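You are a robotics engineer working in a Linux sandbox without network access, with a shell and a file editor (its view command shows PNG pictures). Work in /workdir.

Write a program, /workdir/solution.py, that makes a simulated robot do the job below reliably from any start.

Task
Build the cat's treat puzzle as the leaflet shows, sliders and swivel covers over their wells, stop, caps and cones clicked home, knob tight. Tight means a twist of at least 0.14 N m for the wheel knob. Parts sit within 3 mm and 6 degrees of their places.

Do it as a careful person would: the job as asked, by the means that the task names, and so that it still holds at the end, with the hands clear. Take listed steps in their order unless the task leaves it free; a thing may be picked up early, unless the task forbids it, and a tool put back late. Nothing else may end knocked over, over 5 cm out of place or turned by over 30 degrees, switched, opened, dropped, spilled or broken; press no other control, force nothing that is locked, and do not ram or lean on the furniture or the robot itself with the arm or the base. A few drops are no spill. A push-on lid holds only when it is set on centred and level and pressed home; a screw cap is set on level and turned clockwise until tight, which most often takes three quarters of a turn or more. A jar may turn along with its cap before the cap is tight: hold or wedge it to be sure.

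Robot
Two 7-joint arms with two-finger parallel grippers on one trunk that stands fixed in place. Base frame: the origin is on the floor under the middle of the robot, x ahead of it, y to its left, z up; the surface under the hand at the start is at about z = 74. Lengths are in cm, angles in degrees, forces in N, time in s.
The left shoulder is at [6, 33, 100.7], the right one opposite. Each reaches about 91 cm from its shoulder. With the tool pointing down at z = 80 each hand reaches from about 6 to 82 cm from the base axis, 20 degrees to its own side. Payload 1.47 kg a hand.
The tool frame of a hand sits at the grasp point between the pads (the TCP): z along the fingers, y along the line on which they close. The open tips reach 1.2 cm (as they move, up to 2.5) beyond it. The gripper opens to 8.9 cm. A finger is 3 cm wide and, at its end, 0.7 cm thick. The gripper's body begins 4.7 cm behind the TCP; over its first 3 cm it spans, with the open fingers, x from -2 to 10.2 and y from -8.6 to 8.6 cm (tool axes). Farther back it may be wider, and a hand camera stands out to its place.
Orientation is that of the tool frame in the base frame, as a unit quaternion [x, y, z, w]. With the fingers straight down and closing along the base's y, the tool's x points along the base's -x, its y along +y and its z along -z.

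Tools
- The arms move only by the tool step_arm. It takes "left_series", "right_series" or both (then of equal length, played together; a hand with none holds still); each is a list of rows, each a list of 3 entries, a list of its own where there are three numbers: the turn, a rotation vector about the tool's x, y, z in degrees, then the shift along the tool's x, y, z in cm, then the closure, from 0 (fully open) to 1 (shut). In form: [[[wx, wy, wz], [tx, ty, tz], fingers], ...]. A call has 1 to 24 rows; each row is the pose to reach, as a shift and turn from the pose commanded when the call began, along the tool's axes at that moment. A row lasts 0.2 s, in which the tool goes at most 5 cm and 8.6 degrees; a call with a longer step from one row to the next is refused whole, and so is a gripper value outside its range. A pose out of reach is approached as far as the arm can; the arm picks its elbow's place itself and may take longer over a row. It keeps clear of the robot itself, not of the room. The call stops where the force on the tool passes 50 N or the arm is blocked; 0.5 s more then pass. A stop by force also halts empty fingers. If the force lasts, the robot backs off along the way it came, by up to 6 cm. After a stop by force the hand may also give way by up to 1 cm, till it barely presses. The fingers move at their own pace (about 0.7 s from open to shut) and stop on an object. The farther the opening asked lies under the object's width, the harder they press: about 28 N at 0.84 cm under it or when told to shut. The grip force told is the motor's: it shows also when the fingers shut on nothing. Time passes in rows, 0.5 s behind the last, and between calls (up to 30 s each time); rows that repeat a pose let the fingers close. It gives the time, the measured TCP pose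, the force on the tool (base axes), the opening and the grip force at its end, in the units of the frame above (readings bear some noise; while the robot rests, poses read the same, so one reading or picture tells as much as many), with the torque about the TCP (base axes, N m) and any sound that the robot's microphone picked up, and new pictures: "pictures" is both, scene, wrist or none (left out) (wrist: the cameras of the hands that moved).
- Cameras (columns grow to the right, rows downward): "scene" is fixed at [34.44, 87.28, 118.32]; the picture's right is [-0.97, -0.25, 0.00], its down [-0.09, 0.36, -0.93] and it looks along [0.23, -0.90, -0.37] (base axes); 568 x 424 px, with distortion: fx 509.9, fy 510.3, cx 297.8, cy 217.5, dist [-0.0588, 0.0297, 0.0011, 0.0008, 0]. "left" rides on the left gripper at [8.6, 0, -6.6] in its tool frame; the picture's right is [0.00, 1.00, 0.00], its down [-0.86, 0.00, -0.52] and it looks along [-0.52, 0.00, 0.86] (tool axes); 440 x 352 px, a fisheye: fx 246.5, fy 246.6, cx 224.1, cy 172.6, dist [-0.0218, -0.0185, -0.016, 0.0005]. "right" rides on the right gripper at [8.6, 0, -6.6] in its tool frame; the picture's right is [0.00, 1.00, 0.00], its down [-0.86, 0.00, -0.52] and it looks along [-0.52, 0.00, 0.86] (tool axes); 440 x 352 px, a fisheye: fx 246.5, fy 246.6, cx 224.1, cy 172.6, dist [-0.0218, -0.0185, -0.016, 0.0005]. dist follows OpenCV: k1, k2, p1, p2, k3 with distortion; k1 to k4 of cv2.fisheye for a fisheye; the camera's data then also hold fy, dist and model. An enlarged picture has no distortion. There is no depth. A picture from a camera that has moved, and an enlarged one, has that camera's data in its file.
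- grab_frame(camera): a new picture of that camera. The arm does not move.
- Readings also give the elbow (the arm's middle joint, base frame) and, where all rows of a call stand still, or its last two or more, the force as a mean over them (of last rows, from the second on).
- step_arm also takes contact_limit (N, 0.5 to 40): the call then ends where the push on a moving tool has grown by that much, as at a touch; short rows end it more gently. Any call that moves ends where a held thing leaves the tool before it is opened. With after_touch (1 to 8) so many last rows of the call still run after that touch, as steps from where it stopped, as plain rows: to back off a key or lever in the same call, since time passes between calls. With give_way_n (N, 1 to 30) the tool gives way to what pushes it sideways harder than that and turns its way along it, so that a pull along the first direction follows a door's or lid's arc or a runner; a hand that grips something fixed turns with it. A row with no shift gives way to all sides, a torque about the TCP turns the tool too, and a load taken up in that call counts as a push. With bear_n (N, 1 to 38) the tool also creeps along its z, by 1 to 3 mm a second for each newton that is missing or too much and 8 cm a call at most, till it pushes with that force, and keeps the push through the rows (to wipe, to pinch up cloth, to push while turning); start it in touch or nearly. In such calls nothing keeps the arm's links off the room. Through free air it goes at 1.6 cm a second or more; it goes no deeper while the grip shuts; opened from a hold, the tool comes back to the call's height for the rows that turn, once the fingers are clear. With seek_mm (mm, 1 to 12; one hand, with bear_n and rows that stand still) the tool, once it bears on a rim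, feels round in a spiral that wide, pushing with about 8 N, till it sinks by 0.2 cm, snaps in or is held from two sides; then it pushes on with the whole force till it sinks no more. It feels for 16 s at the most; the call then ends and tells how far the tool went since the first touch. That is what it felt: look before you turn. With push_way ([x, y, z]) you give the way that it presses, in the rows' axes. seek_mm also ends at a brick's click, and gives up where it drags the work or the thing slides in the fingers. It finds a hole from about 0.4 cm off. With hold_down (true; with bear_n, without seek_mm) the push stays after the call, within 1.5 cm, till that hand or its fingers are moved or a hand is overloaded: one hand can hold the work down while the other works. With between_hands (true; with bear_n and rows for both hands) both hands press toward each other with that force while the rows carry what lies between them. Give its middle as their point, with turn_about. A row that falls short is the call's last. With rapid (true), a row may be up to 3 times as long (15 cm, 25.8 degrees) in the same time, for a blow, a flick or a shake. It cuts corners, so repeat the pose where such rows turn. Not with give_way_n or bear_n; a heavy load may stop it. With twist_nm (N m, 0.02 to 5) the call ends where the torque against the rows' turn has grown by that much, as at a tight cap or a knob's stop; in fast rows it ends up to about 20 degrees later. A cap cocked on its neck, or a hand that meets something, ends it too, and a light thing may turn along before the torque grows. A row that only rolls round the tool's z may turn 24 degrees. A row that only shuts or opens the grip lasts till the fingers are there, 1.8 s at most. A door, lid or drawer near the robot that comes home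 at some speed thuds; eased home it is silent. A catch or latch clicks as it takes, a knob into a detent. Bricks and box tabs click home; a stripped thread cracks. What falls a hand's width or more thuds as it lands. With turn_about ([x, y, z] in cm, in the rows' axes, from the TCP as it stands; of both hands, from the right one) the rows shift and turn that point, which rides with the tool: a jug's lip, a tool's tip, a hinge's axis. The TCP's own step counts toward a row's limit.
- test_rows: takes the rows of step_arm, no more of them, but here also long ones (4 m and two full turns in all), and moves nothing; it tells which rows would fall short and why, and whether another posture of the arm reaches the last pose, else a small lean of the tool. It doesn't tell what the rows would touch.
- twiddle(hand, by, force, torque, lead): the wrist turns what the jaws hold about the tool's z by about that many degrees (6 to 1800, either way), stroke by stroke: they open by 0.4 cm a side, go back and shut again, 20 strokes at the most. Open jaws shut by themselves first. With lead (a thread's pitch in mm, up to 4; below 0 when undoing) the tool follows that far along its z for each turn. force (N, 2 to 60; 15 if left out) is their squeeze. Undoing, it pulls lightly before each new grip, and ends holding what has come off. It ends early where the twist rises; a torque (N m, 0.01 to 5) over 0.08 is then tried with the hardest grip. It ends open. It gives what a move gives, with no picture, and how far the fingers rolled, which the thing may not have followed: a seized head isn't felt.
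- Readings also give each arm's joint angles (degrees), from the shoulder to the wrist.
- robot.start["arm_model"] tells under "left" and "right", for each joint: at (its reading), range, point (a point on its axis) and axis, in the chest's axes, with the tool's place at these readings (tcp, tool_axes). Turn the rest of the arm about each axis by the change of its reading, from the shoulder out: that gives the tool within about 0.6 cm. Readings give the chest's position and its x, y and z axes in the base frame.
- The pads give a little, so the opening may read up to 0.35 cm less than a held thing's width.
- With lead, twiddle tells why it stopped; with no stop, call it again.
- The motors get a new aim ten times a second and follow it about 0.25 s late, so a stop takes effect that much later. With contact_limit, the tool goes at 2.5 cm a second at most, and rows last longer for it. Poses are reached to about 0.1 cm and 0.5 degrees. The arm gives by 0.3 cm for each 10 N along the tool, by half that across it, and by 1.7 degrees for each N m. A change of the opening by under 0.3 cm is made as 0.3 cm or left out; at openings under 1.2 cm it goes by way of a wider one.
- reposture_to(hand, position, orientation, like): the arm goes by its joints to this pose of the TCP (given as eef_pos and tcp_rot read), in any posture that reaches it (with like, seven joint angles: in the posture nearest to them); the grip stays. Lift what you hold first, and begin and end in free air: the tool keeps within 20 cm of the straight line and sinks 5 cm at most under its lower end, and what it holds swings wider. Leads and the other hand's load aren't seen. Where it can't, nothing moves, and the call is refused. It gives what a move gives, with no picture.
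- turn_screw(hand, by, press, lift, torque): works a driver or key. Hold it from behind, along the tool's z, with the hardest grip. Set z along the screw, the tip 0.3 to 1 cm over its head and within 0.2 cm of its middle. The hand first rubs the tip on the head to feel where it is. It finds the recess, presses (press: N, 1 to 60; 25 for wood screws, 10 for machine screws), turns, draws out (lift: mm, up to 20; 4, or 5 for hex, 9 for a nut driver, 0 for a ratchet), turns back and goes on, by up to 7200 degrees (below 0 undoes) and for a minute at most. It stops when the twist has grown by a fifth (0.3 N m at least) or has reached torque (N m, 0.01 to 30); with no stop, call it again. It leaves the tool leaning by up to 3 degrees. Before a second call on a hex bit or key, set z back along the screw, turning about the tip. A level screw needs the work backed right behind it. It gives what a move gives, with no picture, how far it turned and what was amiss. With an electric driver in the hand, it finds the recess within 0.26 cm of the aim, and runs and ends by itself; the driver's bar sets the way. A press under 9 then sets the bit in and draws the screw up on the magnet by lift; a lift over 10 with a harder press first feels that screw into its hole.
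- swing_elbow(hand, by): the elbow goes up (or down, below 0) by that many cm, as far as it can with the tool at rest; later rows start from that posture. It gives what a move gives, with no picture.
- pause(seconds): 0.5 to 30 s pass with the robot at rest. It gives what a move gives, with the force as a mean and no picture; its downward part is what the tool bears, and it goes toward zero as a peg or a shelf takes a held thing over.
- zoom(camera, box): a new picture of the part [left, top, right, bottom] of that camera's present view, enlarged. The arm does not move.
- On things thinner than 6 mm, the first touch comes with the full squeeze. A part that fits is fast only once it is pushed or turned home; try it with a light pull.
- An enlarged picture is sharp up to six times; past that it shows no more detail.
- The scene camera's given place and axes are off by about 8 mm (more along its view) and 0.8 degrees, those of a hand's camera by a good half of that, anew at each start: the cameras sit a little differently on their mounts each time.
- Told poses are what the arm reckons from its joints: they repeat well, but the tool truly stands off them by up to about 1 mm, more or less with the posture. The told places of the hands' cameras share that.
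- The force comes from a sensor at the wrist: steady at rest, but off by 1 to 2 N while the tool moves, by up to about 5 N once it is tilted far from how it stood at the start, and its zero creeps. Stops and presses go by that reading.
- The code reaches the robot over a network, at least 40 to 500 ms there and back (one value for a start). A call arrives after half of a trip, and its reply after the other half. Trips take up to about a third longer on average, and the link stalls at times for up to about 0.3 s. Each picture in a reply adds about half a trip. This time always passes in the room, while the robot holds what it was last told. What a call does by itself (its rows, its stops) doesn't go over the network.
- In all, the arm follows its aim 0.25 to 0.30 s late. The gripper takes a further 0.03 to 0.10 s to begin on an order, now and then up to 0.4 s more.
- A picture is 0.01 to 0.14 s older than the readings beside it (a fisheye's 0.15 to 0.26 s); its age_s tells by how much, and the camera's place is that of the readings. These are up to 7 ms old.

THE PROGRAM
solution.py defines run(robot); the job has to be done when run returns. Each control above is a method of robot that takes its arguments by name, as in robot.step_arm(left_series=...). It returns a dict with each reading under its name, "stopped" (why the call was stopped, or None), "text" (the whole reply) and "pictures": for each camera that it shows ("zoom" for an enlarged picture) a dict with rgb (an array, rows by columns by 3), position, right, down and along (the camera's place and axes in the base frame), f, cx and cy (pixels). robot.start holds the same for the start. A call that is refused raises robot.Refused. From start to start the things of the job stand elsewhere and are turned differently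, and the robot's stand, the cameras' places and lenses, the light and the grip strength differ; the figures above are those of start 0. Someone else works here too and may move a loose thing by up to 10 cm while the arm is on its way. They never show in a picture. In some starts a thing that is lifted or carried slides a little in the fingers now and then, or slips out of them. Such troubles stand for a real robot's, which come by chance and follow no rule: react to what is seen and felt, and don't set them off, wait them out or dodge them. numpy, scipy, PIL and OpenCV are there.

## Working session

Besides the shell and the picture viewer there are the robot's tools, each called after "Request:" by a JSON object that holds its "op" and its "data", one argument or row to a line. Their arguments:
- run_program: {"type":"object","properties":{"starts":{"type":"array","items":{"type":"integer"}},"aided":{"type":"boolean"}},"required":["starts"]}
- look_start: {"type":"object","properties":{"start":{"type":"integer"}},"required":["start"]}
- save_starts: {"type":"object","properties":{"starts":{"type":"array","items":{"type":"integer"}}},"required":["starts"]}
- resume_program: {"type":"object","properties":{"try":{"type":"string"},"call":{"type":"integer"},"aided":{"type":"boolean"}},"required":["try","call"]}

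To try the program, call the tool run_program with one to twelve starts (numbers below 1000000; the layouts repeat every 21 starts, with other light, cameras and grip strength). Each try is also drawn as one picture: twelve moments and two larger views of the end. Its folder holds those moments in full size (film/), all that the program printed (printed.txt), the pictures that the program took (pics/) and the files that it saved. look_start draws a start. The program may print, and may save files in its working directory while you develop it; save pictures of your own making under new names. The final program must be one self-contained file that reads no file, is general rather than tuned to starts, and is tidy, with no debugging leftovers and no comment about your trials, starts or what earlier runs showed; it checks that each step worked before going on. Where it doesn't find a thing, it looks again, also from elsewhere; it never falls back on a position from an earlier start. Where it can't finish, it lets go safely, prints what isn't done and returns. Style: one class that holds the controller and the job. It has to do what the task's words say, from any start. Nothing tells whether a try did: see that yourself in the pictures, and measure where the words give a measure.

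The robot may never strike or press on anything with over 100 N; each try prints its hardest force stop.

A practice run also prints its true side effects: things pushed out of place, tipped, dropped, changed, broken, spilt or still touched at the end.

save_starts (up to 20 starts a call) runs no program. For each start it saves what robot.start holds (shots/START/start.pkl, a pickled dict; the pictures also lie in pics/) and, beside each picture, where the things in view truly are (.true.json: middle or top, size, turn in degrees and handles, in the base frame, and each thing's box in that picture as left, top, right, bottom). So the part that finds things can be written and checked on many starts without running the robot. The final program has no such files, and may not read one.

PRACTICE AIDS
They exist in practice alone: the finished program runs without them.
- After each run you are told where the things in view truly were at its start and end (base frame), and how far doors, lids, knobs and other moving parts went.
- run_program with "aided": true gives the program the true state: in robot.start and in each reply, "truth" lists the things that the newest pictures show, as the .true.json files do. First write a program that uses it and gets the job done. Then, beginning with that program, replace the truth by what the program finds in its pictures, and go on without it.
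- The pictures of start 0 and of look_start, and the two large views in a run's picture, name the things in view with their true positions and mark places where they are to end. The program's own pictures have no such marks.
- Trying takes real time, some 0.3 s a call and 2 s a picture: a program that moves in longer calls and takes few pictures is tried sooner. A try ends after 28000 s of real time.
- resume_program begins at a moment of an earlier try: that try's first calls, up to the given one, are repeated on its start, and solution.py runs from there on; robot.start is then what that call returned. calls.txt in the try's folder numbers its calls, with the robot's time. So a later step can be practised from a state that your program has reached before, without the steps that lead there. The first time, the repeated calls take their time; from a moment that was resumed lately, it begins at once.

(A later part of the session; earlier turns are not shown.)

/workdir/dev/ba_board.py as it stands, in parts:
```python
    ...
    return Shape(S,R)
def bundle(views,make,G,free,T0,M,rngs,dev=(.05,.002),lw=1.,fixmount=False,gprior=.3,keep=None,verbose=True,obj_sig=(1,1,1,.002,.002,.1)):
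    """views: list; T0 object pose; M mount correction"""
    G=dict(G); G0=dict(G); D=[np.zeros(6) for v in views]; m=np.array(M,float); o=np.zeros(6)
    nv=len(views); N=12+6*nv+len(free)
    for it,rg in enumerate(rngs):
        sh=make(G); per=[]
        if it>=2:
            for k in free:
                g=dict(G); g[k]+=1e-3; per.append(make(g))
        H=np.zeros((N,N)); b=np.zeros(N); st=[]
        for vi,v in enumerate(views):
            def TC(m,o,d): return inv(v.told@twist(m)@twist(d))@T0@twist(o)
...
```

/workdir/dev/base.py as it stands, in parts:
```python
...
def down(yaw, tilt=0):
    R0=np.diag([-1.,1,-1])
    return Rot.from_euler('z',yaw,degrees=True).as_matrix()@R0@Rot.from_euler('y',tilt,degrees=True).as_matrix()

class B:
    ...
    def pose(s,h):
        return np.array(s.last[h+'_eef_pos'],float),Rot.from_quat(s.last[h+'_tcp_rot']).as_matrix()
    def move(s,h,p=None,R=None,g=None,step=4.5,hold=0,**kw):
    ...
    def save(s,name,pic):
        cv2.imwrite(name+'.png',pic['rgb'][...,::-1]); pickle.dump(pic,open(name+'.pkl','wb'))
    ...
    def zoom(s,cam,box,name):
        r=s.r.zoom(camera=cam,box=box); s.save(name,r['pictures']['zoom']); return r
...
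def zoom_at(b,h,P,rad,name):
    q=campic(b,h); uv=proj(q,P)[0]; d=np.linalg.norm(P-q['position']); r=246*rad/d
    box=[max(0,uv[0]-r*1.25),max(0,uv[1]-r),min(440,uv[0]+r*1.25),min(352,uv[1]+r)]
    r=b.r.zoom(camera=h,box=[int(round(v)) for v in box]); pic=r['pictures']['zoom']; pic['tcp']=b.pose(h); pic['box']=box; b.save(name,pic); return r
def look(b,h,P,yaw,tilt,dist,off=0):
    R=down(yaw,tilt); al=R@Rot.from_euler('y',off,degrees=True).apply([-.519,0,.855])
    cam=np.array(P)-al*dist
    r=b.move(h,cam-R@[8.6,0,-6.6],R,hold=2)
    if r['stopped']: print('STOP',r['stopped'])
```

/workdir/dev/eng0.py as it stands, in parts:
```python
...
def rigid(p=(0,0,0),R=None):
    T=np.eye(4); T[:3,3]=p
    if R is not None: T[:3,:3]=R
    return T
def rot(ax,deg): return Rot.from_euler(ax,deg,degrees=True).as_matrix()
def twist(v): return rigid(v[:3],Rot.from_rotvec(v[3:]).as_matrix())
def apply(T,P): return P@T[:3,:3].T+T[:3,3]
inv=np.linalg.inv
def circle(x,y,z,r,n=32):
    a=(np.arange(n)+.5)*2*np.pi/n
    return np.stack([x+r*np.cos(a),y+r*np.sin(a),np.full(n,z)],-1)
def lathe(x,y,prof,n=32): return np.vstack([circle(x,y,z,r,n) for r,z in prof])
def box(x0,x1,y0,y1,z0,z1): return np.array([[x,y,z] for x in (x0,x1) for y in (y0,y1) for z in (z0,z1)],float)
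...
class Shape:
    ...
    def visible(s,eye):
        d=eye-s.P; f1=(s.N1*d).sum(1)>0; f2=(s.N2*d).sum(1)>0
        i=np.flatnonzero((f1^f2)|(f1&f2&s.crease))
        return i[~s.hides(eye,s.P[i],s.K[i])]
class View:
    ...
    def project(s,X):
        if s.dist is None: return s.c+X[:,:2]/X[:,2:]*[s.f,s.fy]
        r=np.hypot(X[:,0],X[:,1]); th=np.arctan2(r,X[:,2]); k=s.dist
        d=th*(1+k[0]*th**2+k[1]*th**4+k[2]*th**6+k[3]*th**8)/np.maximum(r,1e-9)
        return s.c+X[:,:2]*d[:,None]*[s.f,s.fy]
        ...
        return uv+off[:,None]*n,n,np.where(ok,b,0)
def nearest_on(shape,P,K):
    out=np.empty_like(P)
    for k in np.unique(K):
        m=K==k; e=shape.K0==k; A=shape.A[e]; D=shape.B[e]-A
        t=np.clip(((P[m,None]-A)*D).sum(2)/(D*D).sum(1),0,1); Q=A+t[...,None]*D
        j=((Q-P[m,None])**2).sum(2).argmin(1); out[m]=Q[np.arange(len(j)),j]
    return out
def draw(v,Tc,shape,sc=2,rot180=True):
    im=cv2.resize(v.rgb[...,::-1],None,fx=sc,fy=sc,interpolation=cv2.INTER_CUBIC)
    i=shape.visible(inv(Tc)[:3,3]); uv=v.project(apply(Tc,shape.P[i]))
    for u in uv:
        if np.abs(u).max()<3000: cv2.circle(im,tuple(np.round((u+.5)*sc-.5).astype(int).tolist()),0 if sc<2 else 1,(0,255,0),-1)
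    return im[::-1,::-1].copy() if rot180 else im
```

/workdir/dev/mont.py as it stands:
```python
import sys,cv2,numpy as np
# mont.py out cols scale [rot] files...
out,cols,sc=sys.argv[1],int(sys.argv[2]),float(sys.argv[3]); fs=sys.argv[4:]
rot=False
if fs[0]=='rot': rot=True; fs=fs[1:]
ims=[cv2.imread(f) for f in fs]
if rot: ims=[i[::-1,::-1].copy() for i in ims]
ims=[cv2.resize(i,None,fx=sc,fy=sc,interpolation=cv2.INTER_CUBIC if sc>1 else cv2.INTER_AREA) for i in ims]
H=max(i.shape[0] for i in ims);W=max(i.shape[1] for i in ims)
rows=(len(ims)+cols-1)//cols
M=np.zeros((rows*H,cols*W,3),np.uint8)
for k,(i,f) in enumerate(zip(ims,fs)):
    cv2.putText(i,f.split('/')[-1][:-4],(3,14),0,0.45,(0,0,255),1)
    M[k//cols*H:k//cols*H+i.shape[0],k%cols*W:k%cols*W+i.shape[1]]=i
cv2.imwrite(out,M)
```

View /workdir/v/a.png

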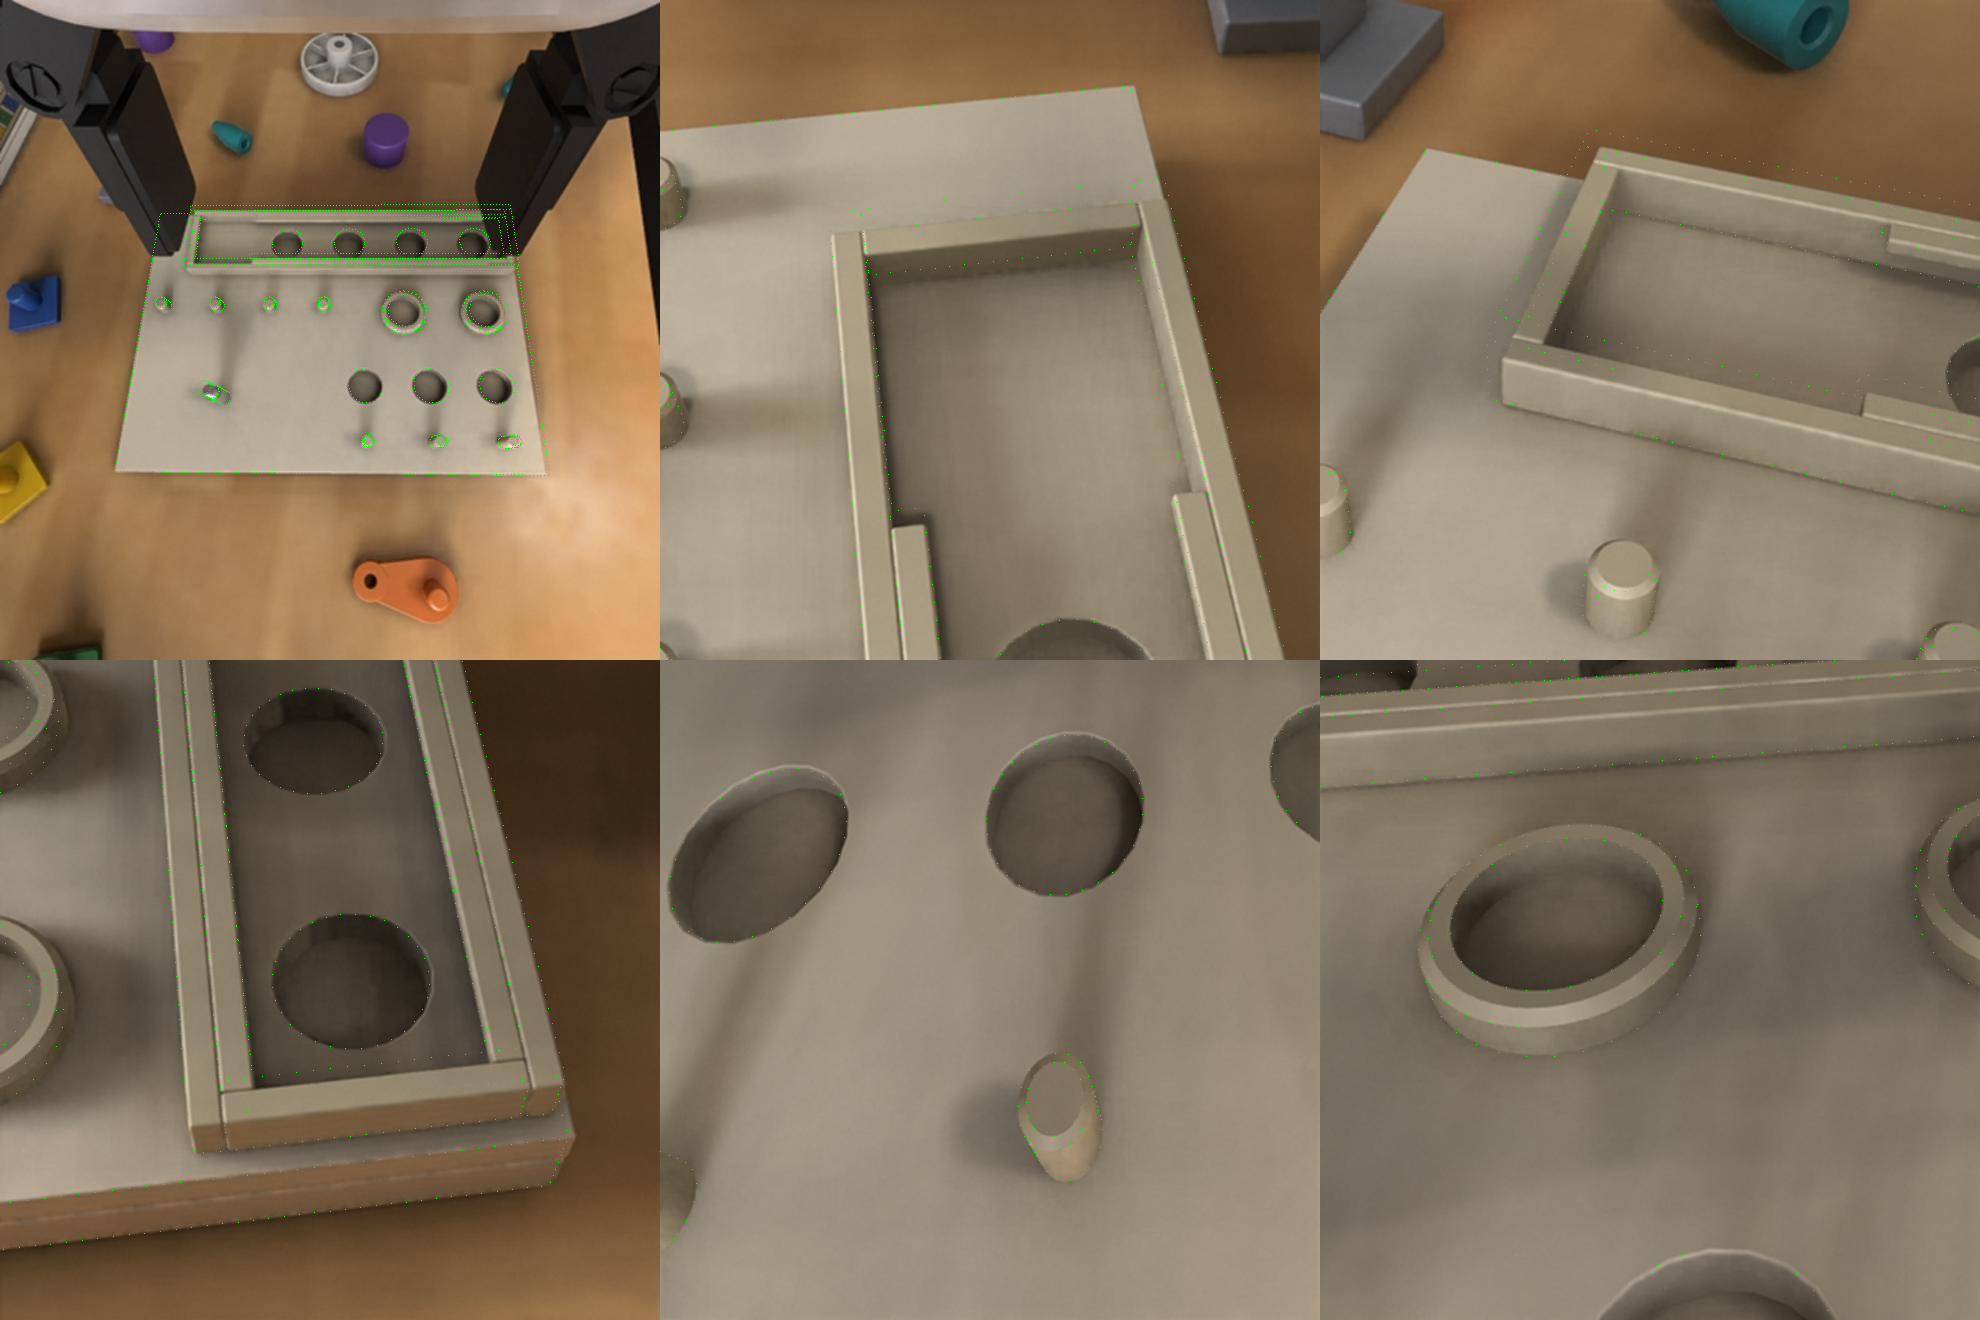

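```bash
cd /workdir && cat > dev/ba2.py <<'EOF'
import sys; sys.path.insert(0,'dev')
from ba_board import *
import ba_board
G=dict(x0=-15,x1=15,y0=-10.4,y1=10.4,th=1.8,wx0=-12.2,wdx=4.8,wy=4.35,wr=1.3,piny=8.35,pinx=-12.2,pinr=.4,pinh=1.9,rx0=-11.8,rx1=-5.6,ry=-1.25,ro=1.7,ri=1.3,rh=.7,
 px0=.6,pdx=4.2,py=-1.8,pr=.45,ph=1.0,postx=7.8,posty=5.35,postr=.5,posth=2.7,post2r=.44,post2h=4.2,ty=-7.55,tw=2.25,to=2.75,tx0=-14.5,tx0i=-14.0,tx1i=11.3,tx1=11.8,tH=1.0,lw=1.75,lx=6.7,sx0=-11.8,sdx=5.2,lipz=.65)
def board(g):
    g=type('G',(),g); S=[box(g.x0,g.x1,g.y0,g.y1,-g.th,0)];R=[]
    for i in range(3):
        R.append(circle(g.wx0+i*g.wdx,g.wy,0,g.wr)); S.append(lathe(g.pinx+i*g.wdx,g.piny,[(g.pinr,0),(g.pinr,g.pinh-.1),(g.pinr-.1,g.pinh)],16))
    for x in (g.rx0,g.rx1):
        S.append(lathe(x,g.ry,[(g.ro,0),(g.ro,g.rh-.15),(g.ro-.15,g.rh)])); R.append(circle(x,g.ry,g.rh,g.ri))
    for i in range(4):
        S.append(lathe(g.px0+i*g.pdx,g.py,[(g.pr,0),(g.pr,g.ph-.1),(g.pr-.1,g.ph)],16)); R.append(circle(g.sx0+i*g.sdx,g.ty,0,g.wr))
    S.append(lathe(g.postx,g.posty,[(g.postr,0),(g.postr,g.posth)],16)); S.append(lathe(g.postx,g.posty,[(g.post2r,g.posth),(g.post2r,g.post2h)],16))
    for sg in (-1,1):
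        S.append(box(g.tx0,g.tx1,g.ty+sg*g.tw,g.ty+sg*g.to,0,g.tH)); S.append(box(g.tx0i,g.lx,g.ty+sg*g.lw,g.ty+sg*g.tw,g.lipz,g.tH))
    S.append(box(g.tx0,g.tx0i,g.ty-g.tw,g.ty+g.tw,0,g.tH)); S.append(box(g.tx1i,g.tx1,g.ty-g.tw,g.ty+g.tw,0,g.tH))
    return Shape(S,R)
if __name__=='__main__':
    R='runs/004_start0/'
    T0=rigid([46,-.3,75.8],rot('z',7))
    vs=[View(pickle.load(open(R+f'bz{k}.pkl','rb'))) for k in range(6)]
    free=[k for k in G if k not in('wx0','wy','wdx','sdx','pdx','sx0','ty')]
    small=lambda sh,i:(sh.K[i]<0)|((sh.K[i]>0)&(sh.K[i]<10))
    G,m,T,D,Ts=bundle(vs,board,G,[],T0,np.zeros(6),[.7,.7,.5,.5,.3,.3],dev=(.03,.001),keep=small,obj_sig=(1,1,.01,.0002,.0002,.1))
    print(m,T[:3,3])
    vs+=[View(pickle.load(open(R+f'bd{k}.pkl','rb'))) for k in range(8)]
    G,m,T,D,Ts=bundle(vs,board,G,[],T,m,[.3,.2,.2,.1],dev=(.03,.001),keep=small,obj_sig=(1,1,.01,.0002,.0002,.1))
    G,m,T,D,Ts=bundle(vs,board,G,free+['ty'],T,m,[.15,.15,.15,.15,.15,.1,.1,.1,.08,.08,.06,.06],dev=(.04,.001),obj_sig=(1,1,.3,.0002,.0002,.1))
    print({k:round(float(v),3) for k,v in G.items()}); print(np.round(m,4),T[:3,3],Rot.from_matrix(T[:3,:3]).as_euler('xyz',degrees=True)); print(np.round(np.array(D)*[1,1,1,57,57,57],3))
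    sh=board(G); ims=[draw(v,Tc,sh,1) for v,Tc in zip(vs,Ts)]
    cv2.imwrite('v/a.png',np.vstack([np.hstack([ims[i] for i in r]) for r in ([5,6,7],[8,9,12])]))
    pickle.dump((G,m,T),open('dev/b0.pkl','wb'))
EOF
time python3 dev/ba2.py | tail -20
```

```text
0.08 [0.2  0.37 0.3  0.29 0.19 0.52 0.45 0.57 0.32 0.84 0.33 1.59 1.45 0.55]
0.08 [0.19 0.38 0.3  0.29 0.19 0.52 0.46 0.5  0.28 0.86 0.26 1.61 1.34 0.52]
0.06 [0.19 0.37 0.3  0.29 0.19 0.51 0.48 0.48 0.27 0.6  0.27 1.26 1.03 0.52]
0.06 [0.2  0.37 0.3  0.3  0.19 0.51 0.48 0.45 0.27 0.51 0.24 1.27 1.05 0.54]
{'x0': -15.003, 'x1': 14.999, 'y0': -10.542, 'y1': 10.452, 'th': 1.907, 'wx0': -12.2, 'wdx': 4.8, 'wy': 4.35, 'wr': 1.266, 'piny': 8.325, 'pinx': -12.217, 'pinr': 0.407, 'pinh': 2.021, 'rx0': -11.811, 'rx1': -5.607, 'ry': -1.366, 'ro': 1.719, 'ri': 1.27, 'rh': 0.616, 'px0': 0.588, 'pdx': 4.2, 'py': -1.843, 'pr': 0.446, 'ph': 1.019, 'postx': 7.784, 'posty': 5.302, 'postr': 0.474, 'posth': 2.778, 'post2r': 0.411, 'post2h': 3.917, 'ty': -7.572, 'tw': 2.267, 'to': 2.767, 'tx0': -14.591, 'tx0i': -14.12, 'tx1i': 11.109, 'tx1': 11.6, 'tH': 0.968, 'lw': 1.763, 'lx': 6.548, 'sx0': -11.8, 'sdx': 5.2, 'lipz': 0.748}
[ 0.1129  0.0834 -0.6464 -0.0055 -0.0096  0.0031] [46.02592419 -0.17903377 76.15057061] [ 1.26936782e-03 -1.93102621e-02  7.06185428e+00]
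[[ 0.009  0.013 -0.001  0.011  0.038  0.008]
 [ 0.008  0.016  0.012  0.016  0.004  0.025]
 [-0.015  0.021 -0.008 -0.03  -0.057 -0.004]
 [-0.005  0.015  0.001  0.02  -0.021  0.003]
 [-0.032  0.058  0.02  -0.002  0.093  0.013]
 [ 0.003 -0.06  -0.075 -0.062 -0.026 -0.059]
 [ 0.001 -0.024 -0.106  0.011  0.037  0.014]
 [-0.016 -0.028 -0.009  0.035  0.038  0.024]
 [ 0.012 -0.038  0.07  -0.001  0.024  0.009]
 [ 0.04   0.113 -0.023 -0.04   0.011  0.005]
 [-0.068 -0.02   0.074  0.007 -0.107  0.004]
 [ 0.016 -0.02   0.036  0.01  -0.009 -0.008]
 [ 0.057  0.018  0.009 -0.001  0.02  -0.003]
 [-0.011 -0.062 -0.002  0.027 -0.042 -0.031]]
real	0m45.386s
user	0m59.085s
sys	0m1.342s
```

View /workdir/v/a.png

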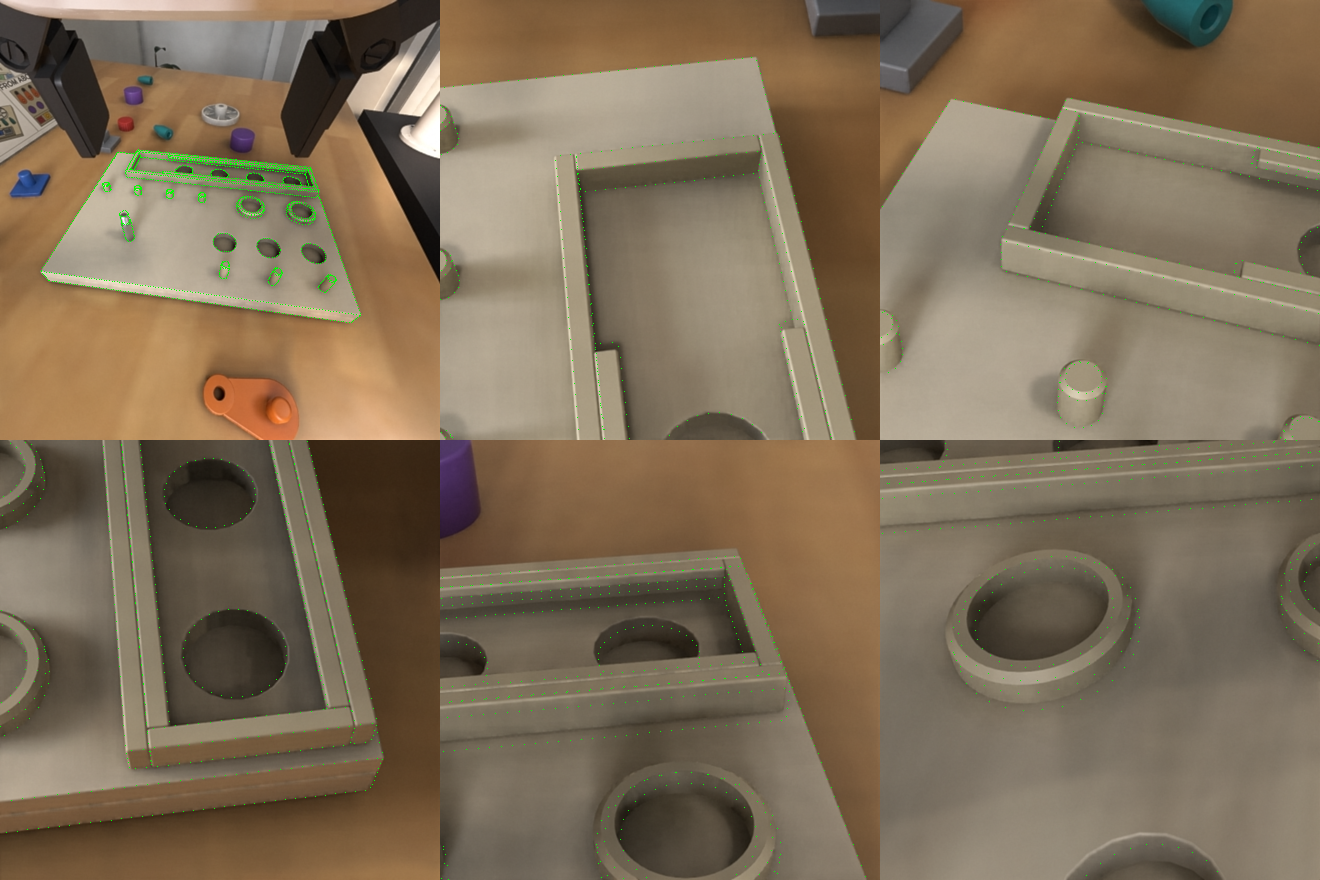

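```bash
cd /workdir && python3 - <<'EOF'
s=open('dev/eng0.py').read()
s=s.replace("def nearest_on","""def shift_search(v,X,Tn,rng,lw=1.):
    uv=v.project(X); t=v.project(X+.01*Tn)-uv; t/=np.linalg.norm(t,axis=1,keepdims=True)+1e-12; n=t[:,::-1]*[1,-1]
    gx=cv2.Sobel(v.lab,-1,1,0)/8*np.float32([lw,1,1]); gy=cv2.Sobel(v.lab,-1,0,1)/8*np.float32([lw,1,1])
    xx,xy,yy=(gx*gx).sum(2),(gx*gy).sum(2),(gy*gy).sum(2)
    R=int(rng); pad=lambda a:np.pad(a,R)
    xx,xy,yy=pad(xx),pad(xy),pad(yy); S=np.zeros((2*R+1,2*R+1)); H,W=v.lab.shape[:2]
    for (u,w),(a,b) in zip(np.round(uv).astype(int),n):
        if 0<=u<W and 0<=w<H:
            sl=np.s_[w:w+2*R+1,u:u+2*R+1]; g=np.sqrt(np.maximum(a*a*xx[sl]+2*a*b*xy[sl]+b*b*yy[sl],0)); S+=g/(g+1.5)
    S=cv2.GaussianBlur(S,(0,0),.8); j=np.unravel_index(S.argmax(),S.shape); return np.array([j[1]-R,j[0]-R])
def nearest_on""")
open('dev/eng0.py','w').write(s)
s=open('dev/ba_board.py').read()
s=s.replace("    nv=len(views); N=","""    if shift:
        sh=make(G)
        for vi,v in enumerate(views):
            Tc=inv(v.told@twist(m))@T0; i=sh.visible(inv(Tc)[:3,3]); X=apply(Tc,sh.P[i]); uv=v.project(X)
            ins=(uv>0).all(1)&(uv<440).all(1); z=np.median(X[ins,2])
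            d=shift_search(v,X,sh.T[i]@Tc[:3,:3].T,shift*v.f/z,lw); D[vi][:2]=-d*z/v.f
    nv=len(views); N=""").replace("verbose=True,","verbose=True,shift=0,")
open('dev/ba_board.py','w').write(s)
EOF
cat > dev/ba3.py <<'EOF'
import sys; sys.path.insert(0,'dev')
from ba2 import *
G=dict(x0=-15,x1=15,y0=-10.5,y1=10.5,th=1.9,wx0=-12.2,wdx=4.8,wy=4.4,wr=1.29,piny=8.4,pinx=-12.2,pinr=.4,pinh=2.0,rx0=-11.8,rx1=-5.6,ry=-1.25,ro=1.7,ri=1.3,rh=.7,
 px0=.6,pdx=4.2,py=-1.8,pr=.45,ph=1.0,postx=7.8,posty=5.35,postr=.5,posth=2.7,post2r=.42,post2h=4.0,ty=-7.52,tw=2.27,to=2.77,tx0=-14.6,tx0i=-14.1,tx1i=11.1,tx1=11.6,tH=.97,lw=1.77,lx=6.55,sx0=-11.8,sdx=5.2,lipz=.65)
if __name__=='__main__':
    R='runs/004_start0/'
    _,m,T=pickle.load(open('dev/b0.pkl','rb')); T=T@rigid([0,-.045,0])
    vs=[View(pickle.load(open(R+f'bz{k}.pkl','rb'))) for k in range(6)]+[View(pickle.load(open(R+f'bd{k}.pkl','rb'))) for k in range(8)]
    free=[k for k in G if k not in('x0','x1','y0','y1')]
    G,m,T,D,Ts=bundle(vs,board,G,free,T,m,[.1,.1,.1,.1,.1,.1,.08,.08,.06,.06,.05,.05],dev=(.05,.001),obj_sig=(1,1,.5,.0002,.0002,.1),shift=.5)
    print({k:round(float(v),3) for k,v in G.items()}); print(np.round(m,4),T[:3,3],Rot.from_matrix(T[:3,:3]).as_euler('xyz',degrees=True)); print(np.round(np.array(D)*[1,1,1,57,57,57],3))
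    pickle.dump((G,m,T),open('dev/b1.pkl','wb'))
EOF
time python3 dev/ba3.py | tail -18
```

```text
0.05 [0.2  0.33 0.31 0.31 0.2  0.48 0.43 0.27 0.27 0.25 0.21 0.42 0.3  0.28]
0.05 [0.2  0.33 0.31 0.31 0.19 0.47 0.42 0.26 0.25 0.25 0.23 0.42 0.27 0.28]
{'x0': -15.0, 'x1': 15.0, 'y0': -10.5, 'y1': 10.5, 'th': 1.975, 'wx0': -12.196, 'wdx': 4.8, 'wy': 4.4, 'wr': 1.268, 'piny': 8.375, 'pinx': -12.217, 'pinr': 0.407, 'pinh': 2.01, 'rx0': -11.818, 'rx1': -5.601, 'ry': -1.323, 'ro': 1.714, 'ri': 1.296, 'rh': 0.61, 'px0': 0.585, 'pdx': 4.212, 'py': -1.8, 'pr': 0.459, 'ph': 0.99, 'postx': 7.78, 'posty': 5.347, 'postr': 0.462, 'posth': 2.726, 'post2r': 0.367, 'post2h': 3.773, 'ty': -7.541, 'tw': 2.277, 'to': 2.787, 'tx0': -14.609, 'tx0i': -14.126, 'tx1i': 11.131, 'tx1': 11.606, 'tH': 0.92, 'lw': 1.763, 'lx': 6.44, 'sx0': -11.808, 'sdx': 5.204, 'lipz': 0.711}
[ 0.0754  0.0895 -0.7219 -0.0062 -0.0089  0.0026] [46.02423763 -0.23197333 76.24913187] [-0.00740201 -0.02793407  7.09115255]
[[ 0.032  0.03  -0.029  0.051  0.01   0.008]
 [ 0.025  0.04   0.003  0.032 -0.006  0.027]
 [ 0.004  0.023 -0.024 -0.036 -0.068 -0.011]
 [ 0.019  0.015 -0.015  0.011 -0.038 -0.004]
 [-0.03   0.085 -0.011  0.026  0.101  0.035]
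 [ 0.014 -0.031 -0.082 -0.052 -0.026 -0.037]
 [-0.016 -0.03  -0.059 -0.094  0.075  0.014]
 [ 0.023 -0.009 -0.058  0.017 -0.011  0.086]
 [ 0.013 -0.038  0.025 -0.035  0.022  0.01 ]
 [-0.023 -0.029 -0.003  0.027  0.009 -0.01 ]
 [-0.038  0.022  0.119 -0.009 -0.049  0.017]
 [-0.005  0.003  0.031  0.018 -0.052  0.025]
 [-0.004 -0.054  0.063  0.019 -0.03  -0.125]
 [-0.015 -0.027  0.04   0.023  0.064 -0.037]]
real	0m54.266s
user	1m0.244s
sys	0m1.663s
```

```bash
cd /workdir && cat dev/base.py > solution.py; cat >> solution.py <<'EOF'
def brief(r,h):
    print({k.replace(h+'_',''):v for k,v in r.items() if k.startswith(h) or k in('stopped','time_s')}, [l for l in r['text'].split('\n') if not l.startswith(('left_','right_','chest','time'))])
def run(robot):
    b=B(robot)
    C=np.array([46,-.3,76.]); R7=Rot.from_euler('z',7,degrees=True).as_matrix()
    for h,o,sg in (('left','right',1),('right','left',-1)):
        b.move(o,[42,-45*sg,100],down(0))
        k=0
        for P,yaw,tilt,d in [([-7,0,0],0,0,22),([-7,0,0],60,10,22),([-7,0,0],120,0,22),([-7,0,0],180,-10,22),([-7,0,0],240,0,22),([7,0,0],240,20,22),([7,0,0],150,-20,22),([7,0,0],90,0,22),([7,2,1],30,-20,26)]:
            P=C+R7@P
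            look(b,h,P,yaw*sg,tilt,d); brief(b.last,h)
            zoom_at(b,h,P,7.5,f'{h}_b{k}'); k+=1
        b.move(h,C+R7@[3,3,10],down(90*sg),hold=2)
        for j,g in enumerate([0,.5,.75,.85,1.]):
            b.move(h,g=g,hold=6); brief(b.last,h)
            r=b.r.zoom(camera=h,box=[224-130,120,224+130,330] if j==0 else [224-75,160,224+75,300]); pic=r['pictures']['zoom']; pic['tcp']=b.pose(h); pic['gap']=r[h+'_finger_gap'] if h+'_finger_gap' in r else b.last[h+'_finger_gap']; b.save(f'{h}_f{j}',pic)
        for g in (1.,.75):
            b.move(h,C+R7@[2,4,4],g=g,hold=3)
            r=b.move(h,C+R7@[2,4,1.5],step=.2,contact_limit=3); brief(r,h)
            r=robot.pause(seconds=.5); brief(r,h); b.last=r
        b.move(h,C+R7@[2,4,12],g=0)
        b.move(h,[45,20*sg,95],down(0))
        parts=[('red',[44.6,27.1,75],3.5),('cover',[38.7,16.6,75],4.5),('cap',[67.4,30.8,74.8],2)] if h=='left' else [('stop',[67.3,-13,75],3.5),('wheel',[49.3,-30.9,75],4.8),('hat',[43.5,-20.1,75.4],3),('knob',[66.6,-19.6,75],2.7),('cone',[30.7,-29.5,75.1],2.7)]
        for nm,P,rad in parts:
            for j,(yaw,tilt) in enumerate([(20,15),(70,-25),(110,25),(110,-25)]):
                look(b,h,np.array(P),yaw*sg,tilt,22 if tilt>0 else 26)
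                zoom_at(b,h,np.array(P),rad,f'{nm}{j}')
        b.move(h,[45,20*sg,98],down(0))
    # push test of the board
    h='right'
    b.move(h,C+R7@[8,-13,10],down(7),g=1,hold=3); b.move(h,C+R7@[8,-13,1.0],hold=2)
    for k in range(8):
        r=b.move(h,C+R7@[8,-11.8+.15*k,1.0],step=.3,hold=3,contact_limit=25); brief(r,h)
    b.move(h,C+R7@[8,-13,1.0]); b.move(h,C+R7@[8,-13,15])
EOF
```

```text
(no output)
```

Request:
{"op": "run_program", "data": {
  "starts": [0]
}}

```text
start 0: the program ran to its end; ended at 236 s after 154 calls; force stops 0; side effects: none; picture: runs/005_start0/film.png
truly, at the start (base frame, cm): puzzle board middle [46.0, -0.3, 77.0], turned 7.0 degrees; red slider middle [44.6, 27.1, 75.3], turned 121.0 degrees; yellow slider middle [68.1, 13.8, 75.3], turned 50.0 degrees; green slider middle [59.8, 25.3, 75.3], turned 105.0 degrees; blue slider middle [71.7, 0.0, 75.3], turned -160.0 degrees; swivel cover middle [38.7, 16.6, 75.2], turned -90.0 degrees; swivel cover middle [68.9, 38.6, 75.2], turned 172.0 degrees; swivel cover middle [74.9, 19.2, 75.2], turned -4.0 degrees; treat hat middle [70.5, -32.7, 75.4], turned -1.0 degrees; treat hat middle [43.5, -20.1, 75.4], turned 62.0 degrees; treat wheel middle [49.3, -30.9, 75.3], turned -91.0 degrees; track stop middle [67.3, -13.0, 75.3], turned -87.0 degrees; pin cap middle [67.4, 30.8, 74.8], turned -109.0 degrees; pin cap middle [83.2, 28.8, 74.8], turned -100.0 degrees; pin cap middle [73.6, 31.3, 74.8], turned 25.0 degrees; paw cone middle [30.7, -29.5, 75.1], turned 46.0 degrees
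truly, at the end (base frame, cm): puzzle board middle [45.8, 0.6, 77.0], turned 9.0 degrees; red slider middle [44.6, 27.1, 75.3], turned 121.0 degrees; yellow slider middle [68.1, 13.8, 75.3], turned 50.0 degrees; green slider middle [59.8, 25.3, 75.3], turned 105.0 degrees; blue slider middle [71.7, 0.0, 75.3], turned -160.0 degrees; swivel cover middle [38.7, 16.6, 75.2], turned -90.0 degrees; swivel cover middle [68.9, 38.6, 75.2], turned 172.0 degrees; swivel cover middle [74.9, 19.2, 75.2], turned -4.0 degrees; treat hat middle [70.5, -32.7, 75.4], turned -1.0 degrees; treat hat middle [43.5, -20.1, 75.4], turned 62.0 degrees; treat wheel middle [49.3, -30.9, 75.3], turned -91.0 degrees; track stop middle [67.3, -13.0, 75.3], turned -87.0 degrees; pin cap middle [67.4, 30.8, 74.8], turned -109.0 degrees; pin cap middle [83.2, 28.8, 74.8], turned -100.0 degrees; pin cap middle [73.6, 31.3, 74.8], turned 25.0 degrees; paw cone middle [30.7, -29.5, 75.1], turned 46.0 degrees
90.0, -50.0]} ["right joints allow a turn about the tool's z of: [290.0, -50.0]"]
{'stopped': None, 'time_s': 226.9, 'eef_pos': [55.44, -10.69, 77.07], 'tcp_rot': [-0.056, 0.998, -0.003, 0.0], 'contact_force': [1.5, -8.2, 2.5], 'mean force': [1.6, -8.16, 2.57], 'torque': [0.03, -0.01, 0.05], 'finger_gap': 0.0, 'finger_force': 19.5, 'joint angles': [-37.0, 88.1, 90.2, 104.9, -88.2, 90.0, -118.4], 'elbow': [32.59, -46.39, 101.7], "right joints allow a turn about the tool's z of": [290.0, -50.0]} ["right joints allow a turn about the tool's z of: [290.0, -50.0]"]
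{'stopped': None, 'time_s': 228.3, 'eef_pos': [55.32, -10.4, 76.99], 'tcp_rot': [-0.056, 0.998, -0.003, 0.0], 'contact_force': [2.7, -7.5, 2.7], 'mean force': [2.61, -7.67, 2.84], 'torque': [0.02, 0.06, 0.03], 'finger_gap': 0.0, 'finger_force': 19.8, 'joint angles': [-36.6, 88.1, 90.1, 104.9, -88.3, 89.9, -118.1], 'elbow': [32.6, -46.3, 101.68], "right joints allow a turn about the tool's z of": [290.0, -50.0]} ["right joints allow a turn about the tool's z of: [290.0, -50.0]"]
{'stopped': None, 'time_s': 229.7, 'eef_pos': [55.27, -10.25, 76.98], 'tcp_rot': [-0.056, 0.998, -0.002, 0.0], 'contact_force': [3.3, -5.8, 1.6], 'mean force': [3.06, -6.77, 2.02], 'torque': [0.02, 0.03, 0.01], 'finger_gap': 0.0, 'finger_force': 19.0, 'joint angles': [-36.5, 88.1, 90.1, 104.9, -88.3, 89.8, -118.0], 'elbow': [32.7, -46.22, 101.7], "right joints allow a turn about the tool's z of": [290.0, -50.0]} ["right joints allow a turn about the tool's z of: [290.0, -50.0]"]
{'stopped': None, 'time_s': 231.2, 'eef_pos': [55.27, -10.25, 76.98], 'tcp_rot': [-0.056, 0.998, -0.003, 0.0], 'contact_force': [3.1, -7.5, 2.1], 'mean force': [3.07, -7.65, 2.12], 'torque': [0.0, 0.05, 0.03], 'finger_gap': 0.0, 'finger_force': 19.4, 'joint angles': [-36.5, 88.0, 90.1, 104.9, -88.2, 89.8, -117.9], 'elbow': [32.7, -46.22, 101.7], "right joints allow a turn about the tool's z of": [290.0, -50.0]} ["right joints allow a turn about the tool's z of: [290.0, -50.0]"]
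{'stopped': None, 'time_s': 232.6, 'eef_pos': [55.25, -9.86, 76.99], 'tcp_rot': [-0.056, 0.998, -0.002, 0.0], 'contact_force': [3.0, -6.0, 1.7], 'mean force': [2.78, -6.51, 1.89], 'torque': [0.02, 0.01, 0.01], 'finger_gap': 0.0, 'finger_force': 19.8, 'joint angles': [-35.9, 88.0, 90.0, 104.6, -88.2, 89.7, -117.7], 'elbow': [32.8, -45.91, 101.7], "right joints allow a turn about the tool's z of": [290.0, -50.0]} ["right joints allow a turn about the tool's z of: [290.0, -50.0]"]
```

```bash
cd /workdir && python3 - <<'EOF'
import ast
for l in open('runs/005_start0/printed.txt'):
    i=l.index('} '); d=ast.literal_eval(l[:i+1]); ex=[e for e in ast.literal_eval(l[i+2:]) if 'allow' not in e]
    print(d['time_s'],d['eef_pos'],d['tcp_rot'],'F',d['contact_force'],'g',d['finger_gap'],d['finger_force'],[round(x) for x in d['joint angles']],d['stopped'] or '',ex or '')
EOF
R=runs/005_start0; python3 dev/mont.py v/a.png 5 0.85 rot $R/left_f?.png $R/right_f?.png
```

```text
5.0 [36.21, -1.17, 88.24] [0.001, 1.0, 0.0, 0.0] F [0.0, 0.0, 0.0] g 8.88 0.2 [152, -18, -101, 127, -22, 52, -115]  
7.8 [38.77, -1.71, 88.52] [-0.498, 0.863, -0.042, -0.077] F [0.2, 0.1, 0.0] g 8.88 0.0 [157, -15, -111, 125, -6, 47, -72]  
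10.7 [40.4, -3.58, 88.19] [0.867, -0.499, 0.001, 0.001] F [-0.2, 0.0, 0.0] g 8.88 0.1 [166, -26, -113, 116, -29, 56, 8]  
13.5 [43.98, -1.2, 87.51] [0.996, 0.001, -0.086, -0.002] F [0.0, 0.1, 0.1] g 8.88 0.0 [166, -36, -116, 106, -27, 67, 60]  
16.3 [40.45, 1.37, 88.22] [0.867, 0.498, 0.0, 0.003] F [-0.4, -0.1, 0.0] g 8.88 0.0 [158, -14, -113, 125, -16, 51, 114]  
18.1 [52.23, -0.86, 88.47] [0.853, 0.492, 0.15, -0.089] F [-0.3, -0.1, 0.1] g 8.88 0.0 [176, -51, -110, 90, -64, 89, 135]  
20.5 [56.13, -1.84, 87.34] [0.994, 0.074, -0.035, -0.067] F [-0.2, 0.0, 0.0] g 8.88 0.0 [175, -73, -93, 71, -72, 101, 75]  ['left hand out of reach, approached as far as the arm can: row 8 (row 8: joint 1 at its end (1 is at the shoulder); short by 0.3 cm and 4.0 degrees)']
24.4 [52.91, -2.22, 88.14] [-0.706, 0.708, 0.0, 0.001] F [0.0, 0.0, -0.1] g 8.88 0.1 [164, -78, -84, 90, -78, 96, -15]  
27.2 [44.08, -2.49, 90.02] [-0.256, 0.951, 0.044, 0.169] F [0.0, -0.1, 0.0] g 8.88 0.0 [164, -70, -81, 111, -85, 103, -55]  
32.0 [48.62, 3.07, 86.05] [-0.707, 0.708, 0.001, -0.001] F [-0.1, -0.3, -0.2] g 8.88 0.0 [150, -80, -82, 108, -78, 94, -11]  
34.6 [48.62, 3.07, 86.05] [-0.707, 0.708, 0.001, -0.001] F [0.1, 0.1, -0.1] g 4.44 0.1 [150, -80, -82, 108, -78, 94, -11]  
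37.2 [48.62, 3.07, 86.05] [-0.707, 0.708, 0.001, -0.001] F [-0.1, -0.1, -0.1] g 2.25 0.1 [150, -80, -82, 108, -78, 94, -11]  
39.6 [48.62, 3.07, 86.05] [-0.707, 0.708, 0.001, -0.001] F [-0.1, 0.0, -0.2] g 1.32 0.0 [150, -80, -82, 108, -78, 94, -11]  
42.1 [48.62, 3.07, 86.05] [-0.707, 0.708, 0.001, -0.001] F [-0.1, -0.1, -0.2] g 0.0 20.9 [150, -80, -82, 108, -78, 94, -11]  
46.5 [47.47, 3.88, 78.63] [0.707, -0.707, -0.002, 0.0] F [-0.3, 0.3, 0.6] g 0.0 20.5 [148, -85, -89, 113, -85, 88, -9] stopped in row 10 (left hand): the force on the tool changed by as much as was asked; the commanded pose now lies on the row's line, as far along as the tool got ["stopped in row 10 (left hand): the force on the tool changed by as much as was asked; the commanded pose now lies on the row's line, as far along as the tool got"]
47.6 [47.47, 3.88, 78.63] [0.707, -0.707, -0.002, 0.0] F [-0.2, 0.0, 0.3] g 0.0 20.5 [148, -85, -89, 113, -85, 88, -9]  
51.4 [47.49, 3.9, 78.69] [0.707, -0.707, -0.002, 0.0] F [0.0, 0.1, 0.3] g 2.19 0.1 [148, -84, -90, 113, -84, 88, -9] stopped in row 9 (left hand): the force on the tool changed by as much as was asked; the commanded pose now lies on the row's line, as far along as the tool got ["stopped in row 9 (left hand): the force on the tool changed by as much as was asked; the commanded pose now lies on the row's line, as far along as the tool got"]
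52.5 [47.49, 3.9, 78.69] [0.707, -0.707, -0.002, 0.0] F [0.0, -0.2, 0.2] g 2.19 0.1 [148, -84, -90, 113, -84, 88, -9]  
102.0 [36.17, -1.28, 88.23] [0.0, 1.0, 0.0, 0.0] F [0.1, 0.1, 0.3] g 8.88 0.2 [-40, 12, 88, 131, -15, 50, -122]  
104.8 [38.66, -0.55, 88.56] [0.498, 0.863, 0.043, -0.078] F [0.3, -0.1, 0.5] g 8.88 0.0 [-30, 10, 73, 129, 1, 46, -79]  
107.6 [40.48, 1.24, 88.13] [0.866, 0.499, 0.002, 0.002] F [0.4, -0.2, 0.1] g 8.88 0.2 [-6, 14, 53, 121, -15, 51, -4]  
110.4 [44.01, -1.13, 87.56] [0.996, 0.001, -0.086, -0.001] F [0.3, -0.1, 0.1] g 8.88 0.1 [2, 21, 40, 110, -8, 61, 44]  
113.2 [40.37, -3.57, 88.2] [0.866, -0.499, 0.0, 0.0] F [0.3, 0.0, 0.4] g 8.88 0.0 [7, 4, 34, 128, -3, 49, 102]  
115.0 [52.24, 1.83, 88.42] [0.852, -0.494, 0.151, 0.089] F [-0.3, -0.4, 0.2] g 8.88 0.0 [22, 32, 28, 91, -36, 71, 123]  
118.5 [58.04, 3.77, 86.62] [0.97, 0.191, -0.142, 0.049] F [0.4, 0.3, 0.0] g 8.88 0.0 [29, 73, 35, 19, -30, 108, 18]  ['right hand out of reach, approached as far as the arm can: row 13 (row 13: the arm is stretched; short by 0.8 cm and 9.0 degrees)']
121.5 [52.95, 3.36, 88.25] [0.707, 0.707, 0.001, 0.001] F [0.0, 0.1, 0.1] g 8.88 0.1 [-6, 44, 59, 91, -40, 68, -29]  
124.3 [44.16, 7.49, 89.97] [0.256, 0.951, -0.046, 0.166] F [-0.2, -0.3, 0.3] g 8.88 0.1 [1, 36, 66, 103, -56, 73, -64]  
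129.2 [48.62, 3.08, 86.04] [0.707, 0.707, 0.0, 0.001] F [0.0, 0.0, 0.2] g 8.88 0.1 [-9, 40, 61, 102, -40, 62, -24]  
131.8 [48.62, 3.08, 86.04] [0.707, 0.707, 0.0, 0.001] F [-0.1, 0.0, 0.3] g 4.44 0.1 [-9, 40, 61, 102, -40, 62, -24]  
134.2 [48.62, 3.08, 86.04] [0.707, 0.707, 0.0, 0.001] F [0.0, -0.1, 0.3] g 2.25 0.1 [-9, 40, 61, 102, -40, 62, -24]  
136.6 [48.62, 3.08, 86.04] [0.707, 0.707, 0.0, 0.001] F [0.1, -0.1, 0.2] g 1.32 0.1 [-9, 40, 61, 102, -40, 62, -24]  
139.0 [48.62, 3.08, 86.04] [0.707, 0.707, 0.0, 0.001] F [0.1, -0.1, 0.3] g 0.0 20.0 [-9, 40, 61, 102, -40, 62, -24]  
143.4 [47.58, 3.94, 78.64] [0.707, 0.707, 0.0, 0.001] F [0.2, -0.3, 0.9] g 0.0 20.6 [-4, 46, 54, 105, -46, 54, -20] stopped in row 9 (right hand): the force on the tool changed by as much as was asked; the commanded pose now lies on the row's line, as far along as the tool got ["stopped in row 9 (right hand): the force on the tool changed by as much as was asked; the commanded pose now lies on the row's line, as far along as the tool got"]
144.5 [47.58, 3.93, 78.64] [0.707, 0.707, 0.0, 0.001] F [0.4, -0.1, 0.5] g 0.0 20.7 [-4, 46, 54, 105, -46, 54, -20]  
148.3 [47.49, 3.95, 78.71] [0.707, 0.707, 0.0, 0.001] F [0.2, -0.2, 0.5] g 2.19 0.1 [-4, 45, 54, 105, -45, 54, -20] stopped in row 9 (right hand): the force on the tool changed by as much as was asked; the commanded pose now lies on the row's line, as far along as the tool got ["stopped in row 9 (right hand): the force on the tool changed by as much as was asked; the commanded pose now lies on the row's line, as far along as the tool got"]
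149.4 [47.48, 3.95, 78.71] [0.707, 0.707, 0.0, 0.001] F [0.1, -0.4, 0.5] g 2.19 0.2 [-4, 45, 54, 105, -45, 54, -20]  
222.4 [55.42, -11.02, 77.05] [-0.058, 0.998, -0.001, -0.001] F [0.2, -0.8, 0.3] g 0.0 19.1 [-38, 88, 90, 105, -88, 90, -119]  
223.8 [55.41, -11.02, 77.05] [-0.058, 0.998, -0.002, -0.001] F [0.2, -2.8, 0.7] g 0.0 19.2 [-38, 88, 90, 105, -88, 90, -119]  
225.2 [55.44, -10.96, 77.04] [-0.057, 0.998, -0.003, -0.001] F [0.1, -6.9, 2.8] g 0.0 19.6 [-37, 88, 90, 105, -88, 90, -119]  
226.9 [55.44, -10.69, 77.07] [-0.056, 0.998, -0.003, 0.0] F [1.5, -8.2, 2.5] g 0.0 19.5 [-37, 88, 90, 105, -88, 90, -118]  
228.3 [55.32, -10.4, 76.99] [-0.056, 0.998, -0.003, 0.0] F [2.7, -7.5, 2.7] g 0.0 19.8 [-37, 88, 90, 105, -88, 90, -118]  
229.7 [55.27, -10.25, 76.98] [-0.056, 0.998, -0.002, 0.0] F [3.3, -5.8, 1.6] g 0.0 19.0 [-36, 88, 90, 105, -88, 90, -118]  
231.2 [55.27, -10.25, 76.98] [-0.056, 0.998, -0.003, 0.0] F [3.1, -7.5, 2.1] g 0.0 19.4 [-36, 88, 90, 105, -88, 90, -118]  
232.6 [55.25, -9.86, 76.99] [-0.056, 0.998, -0.002, 0.0] F [3.0, -6.0, 1.7] g 0.0 19.8 [-36, 88, 90, 105, -88, 90, -118]  
```

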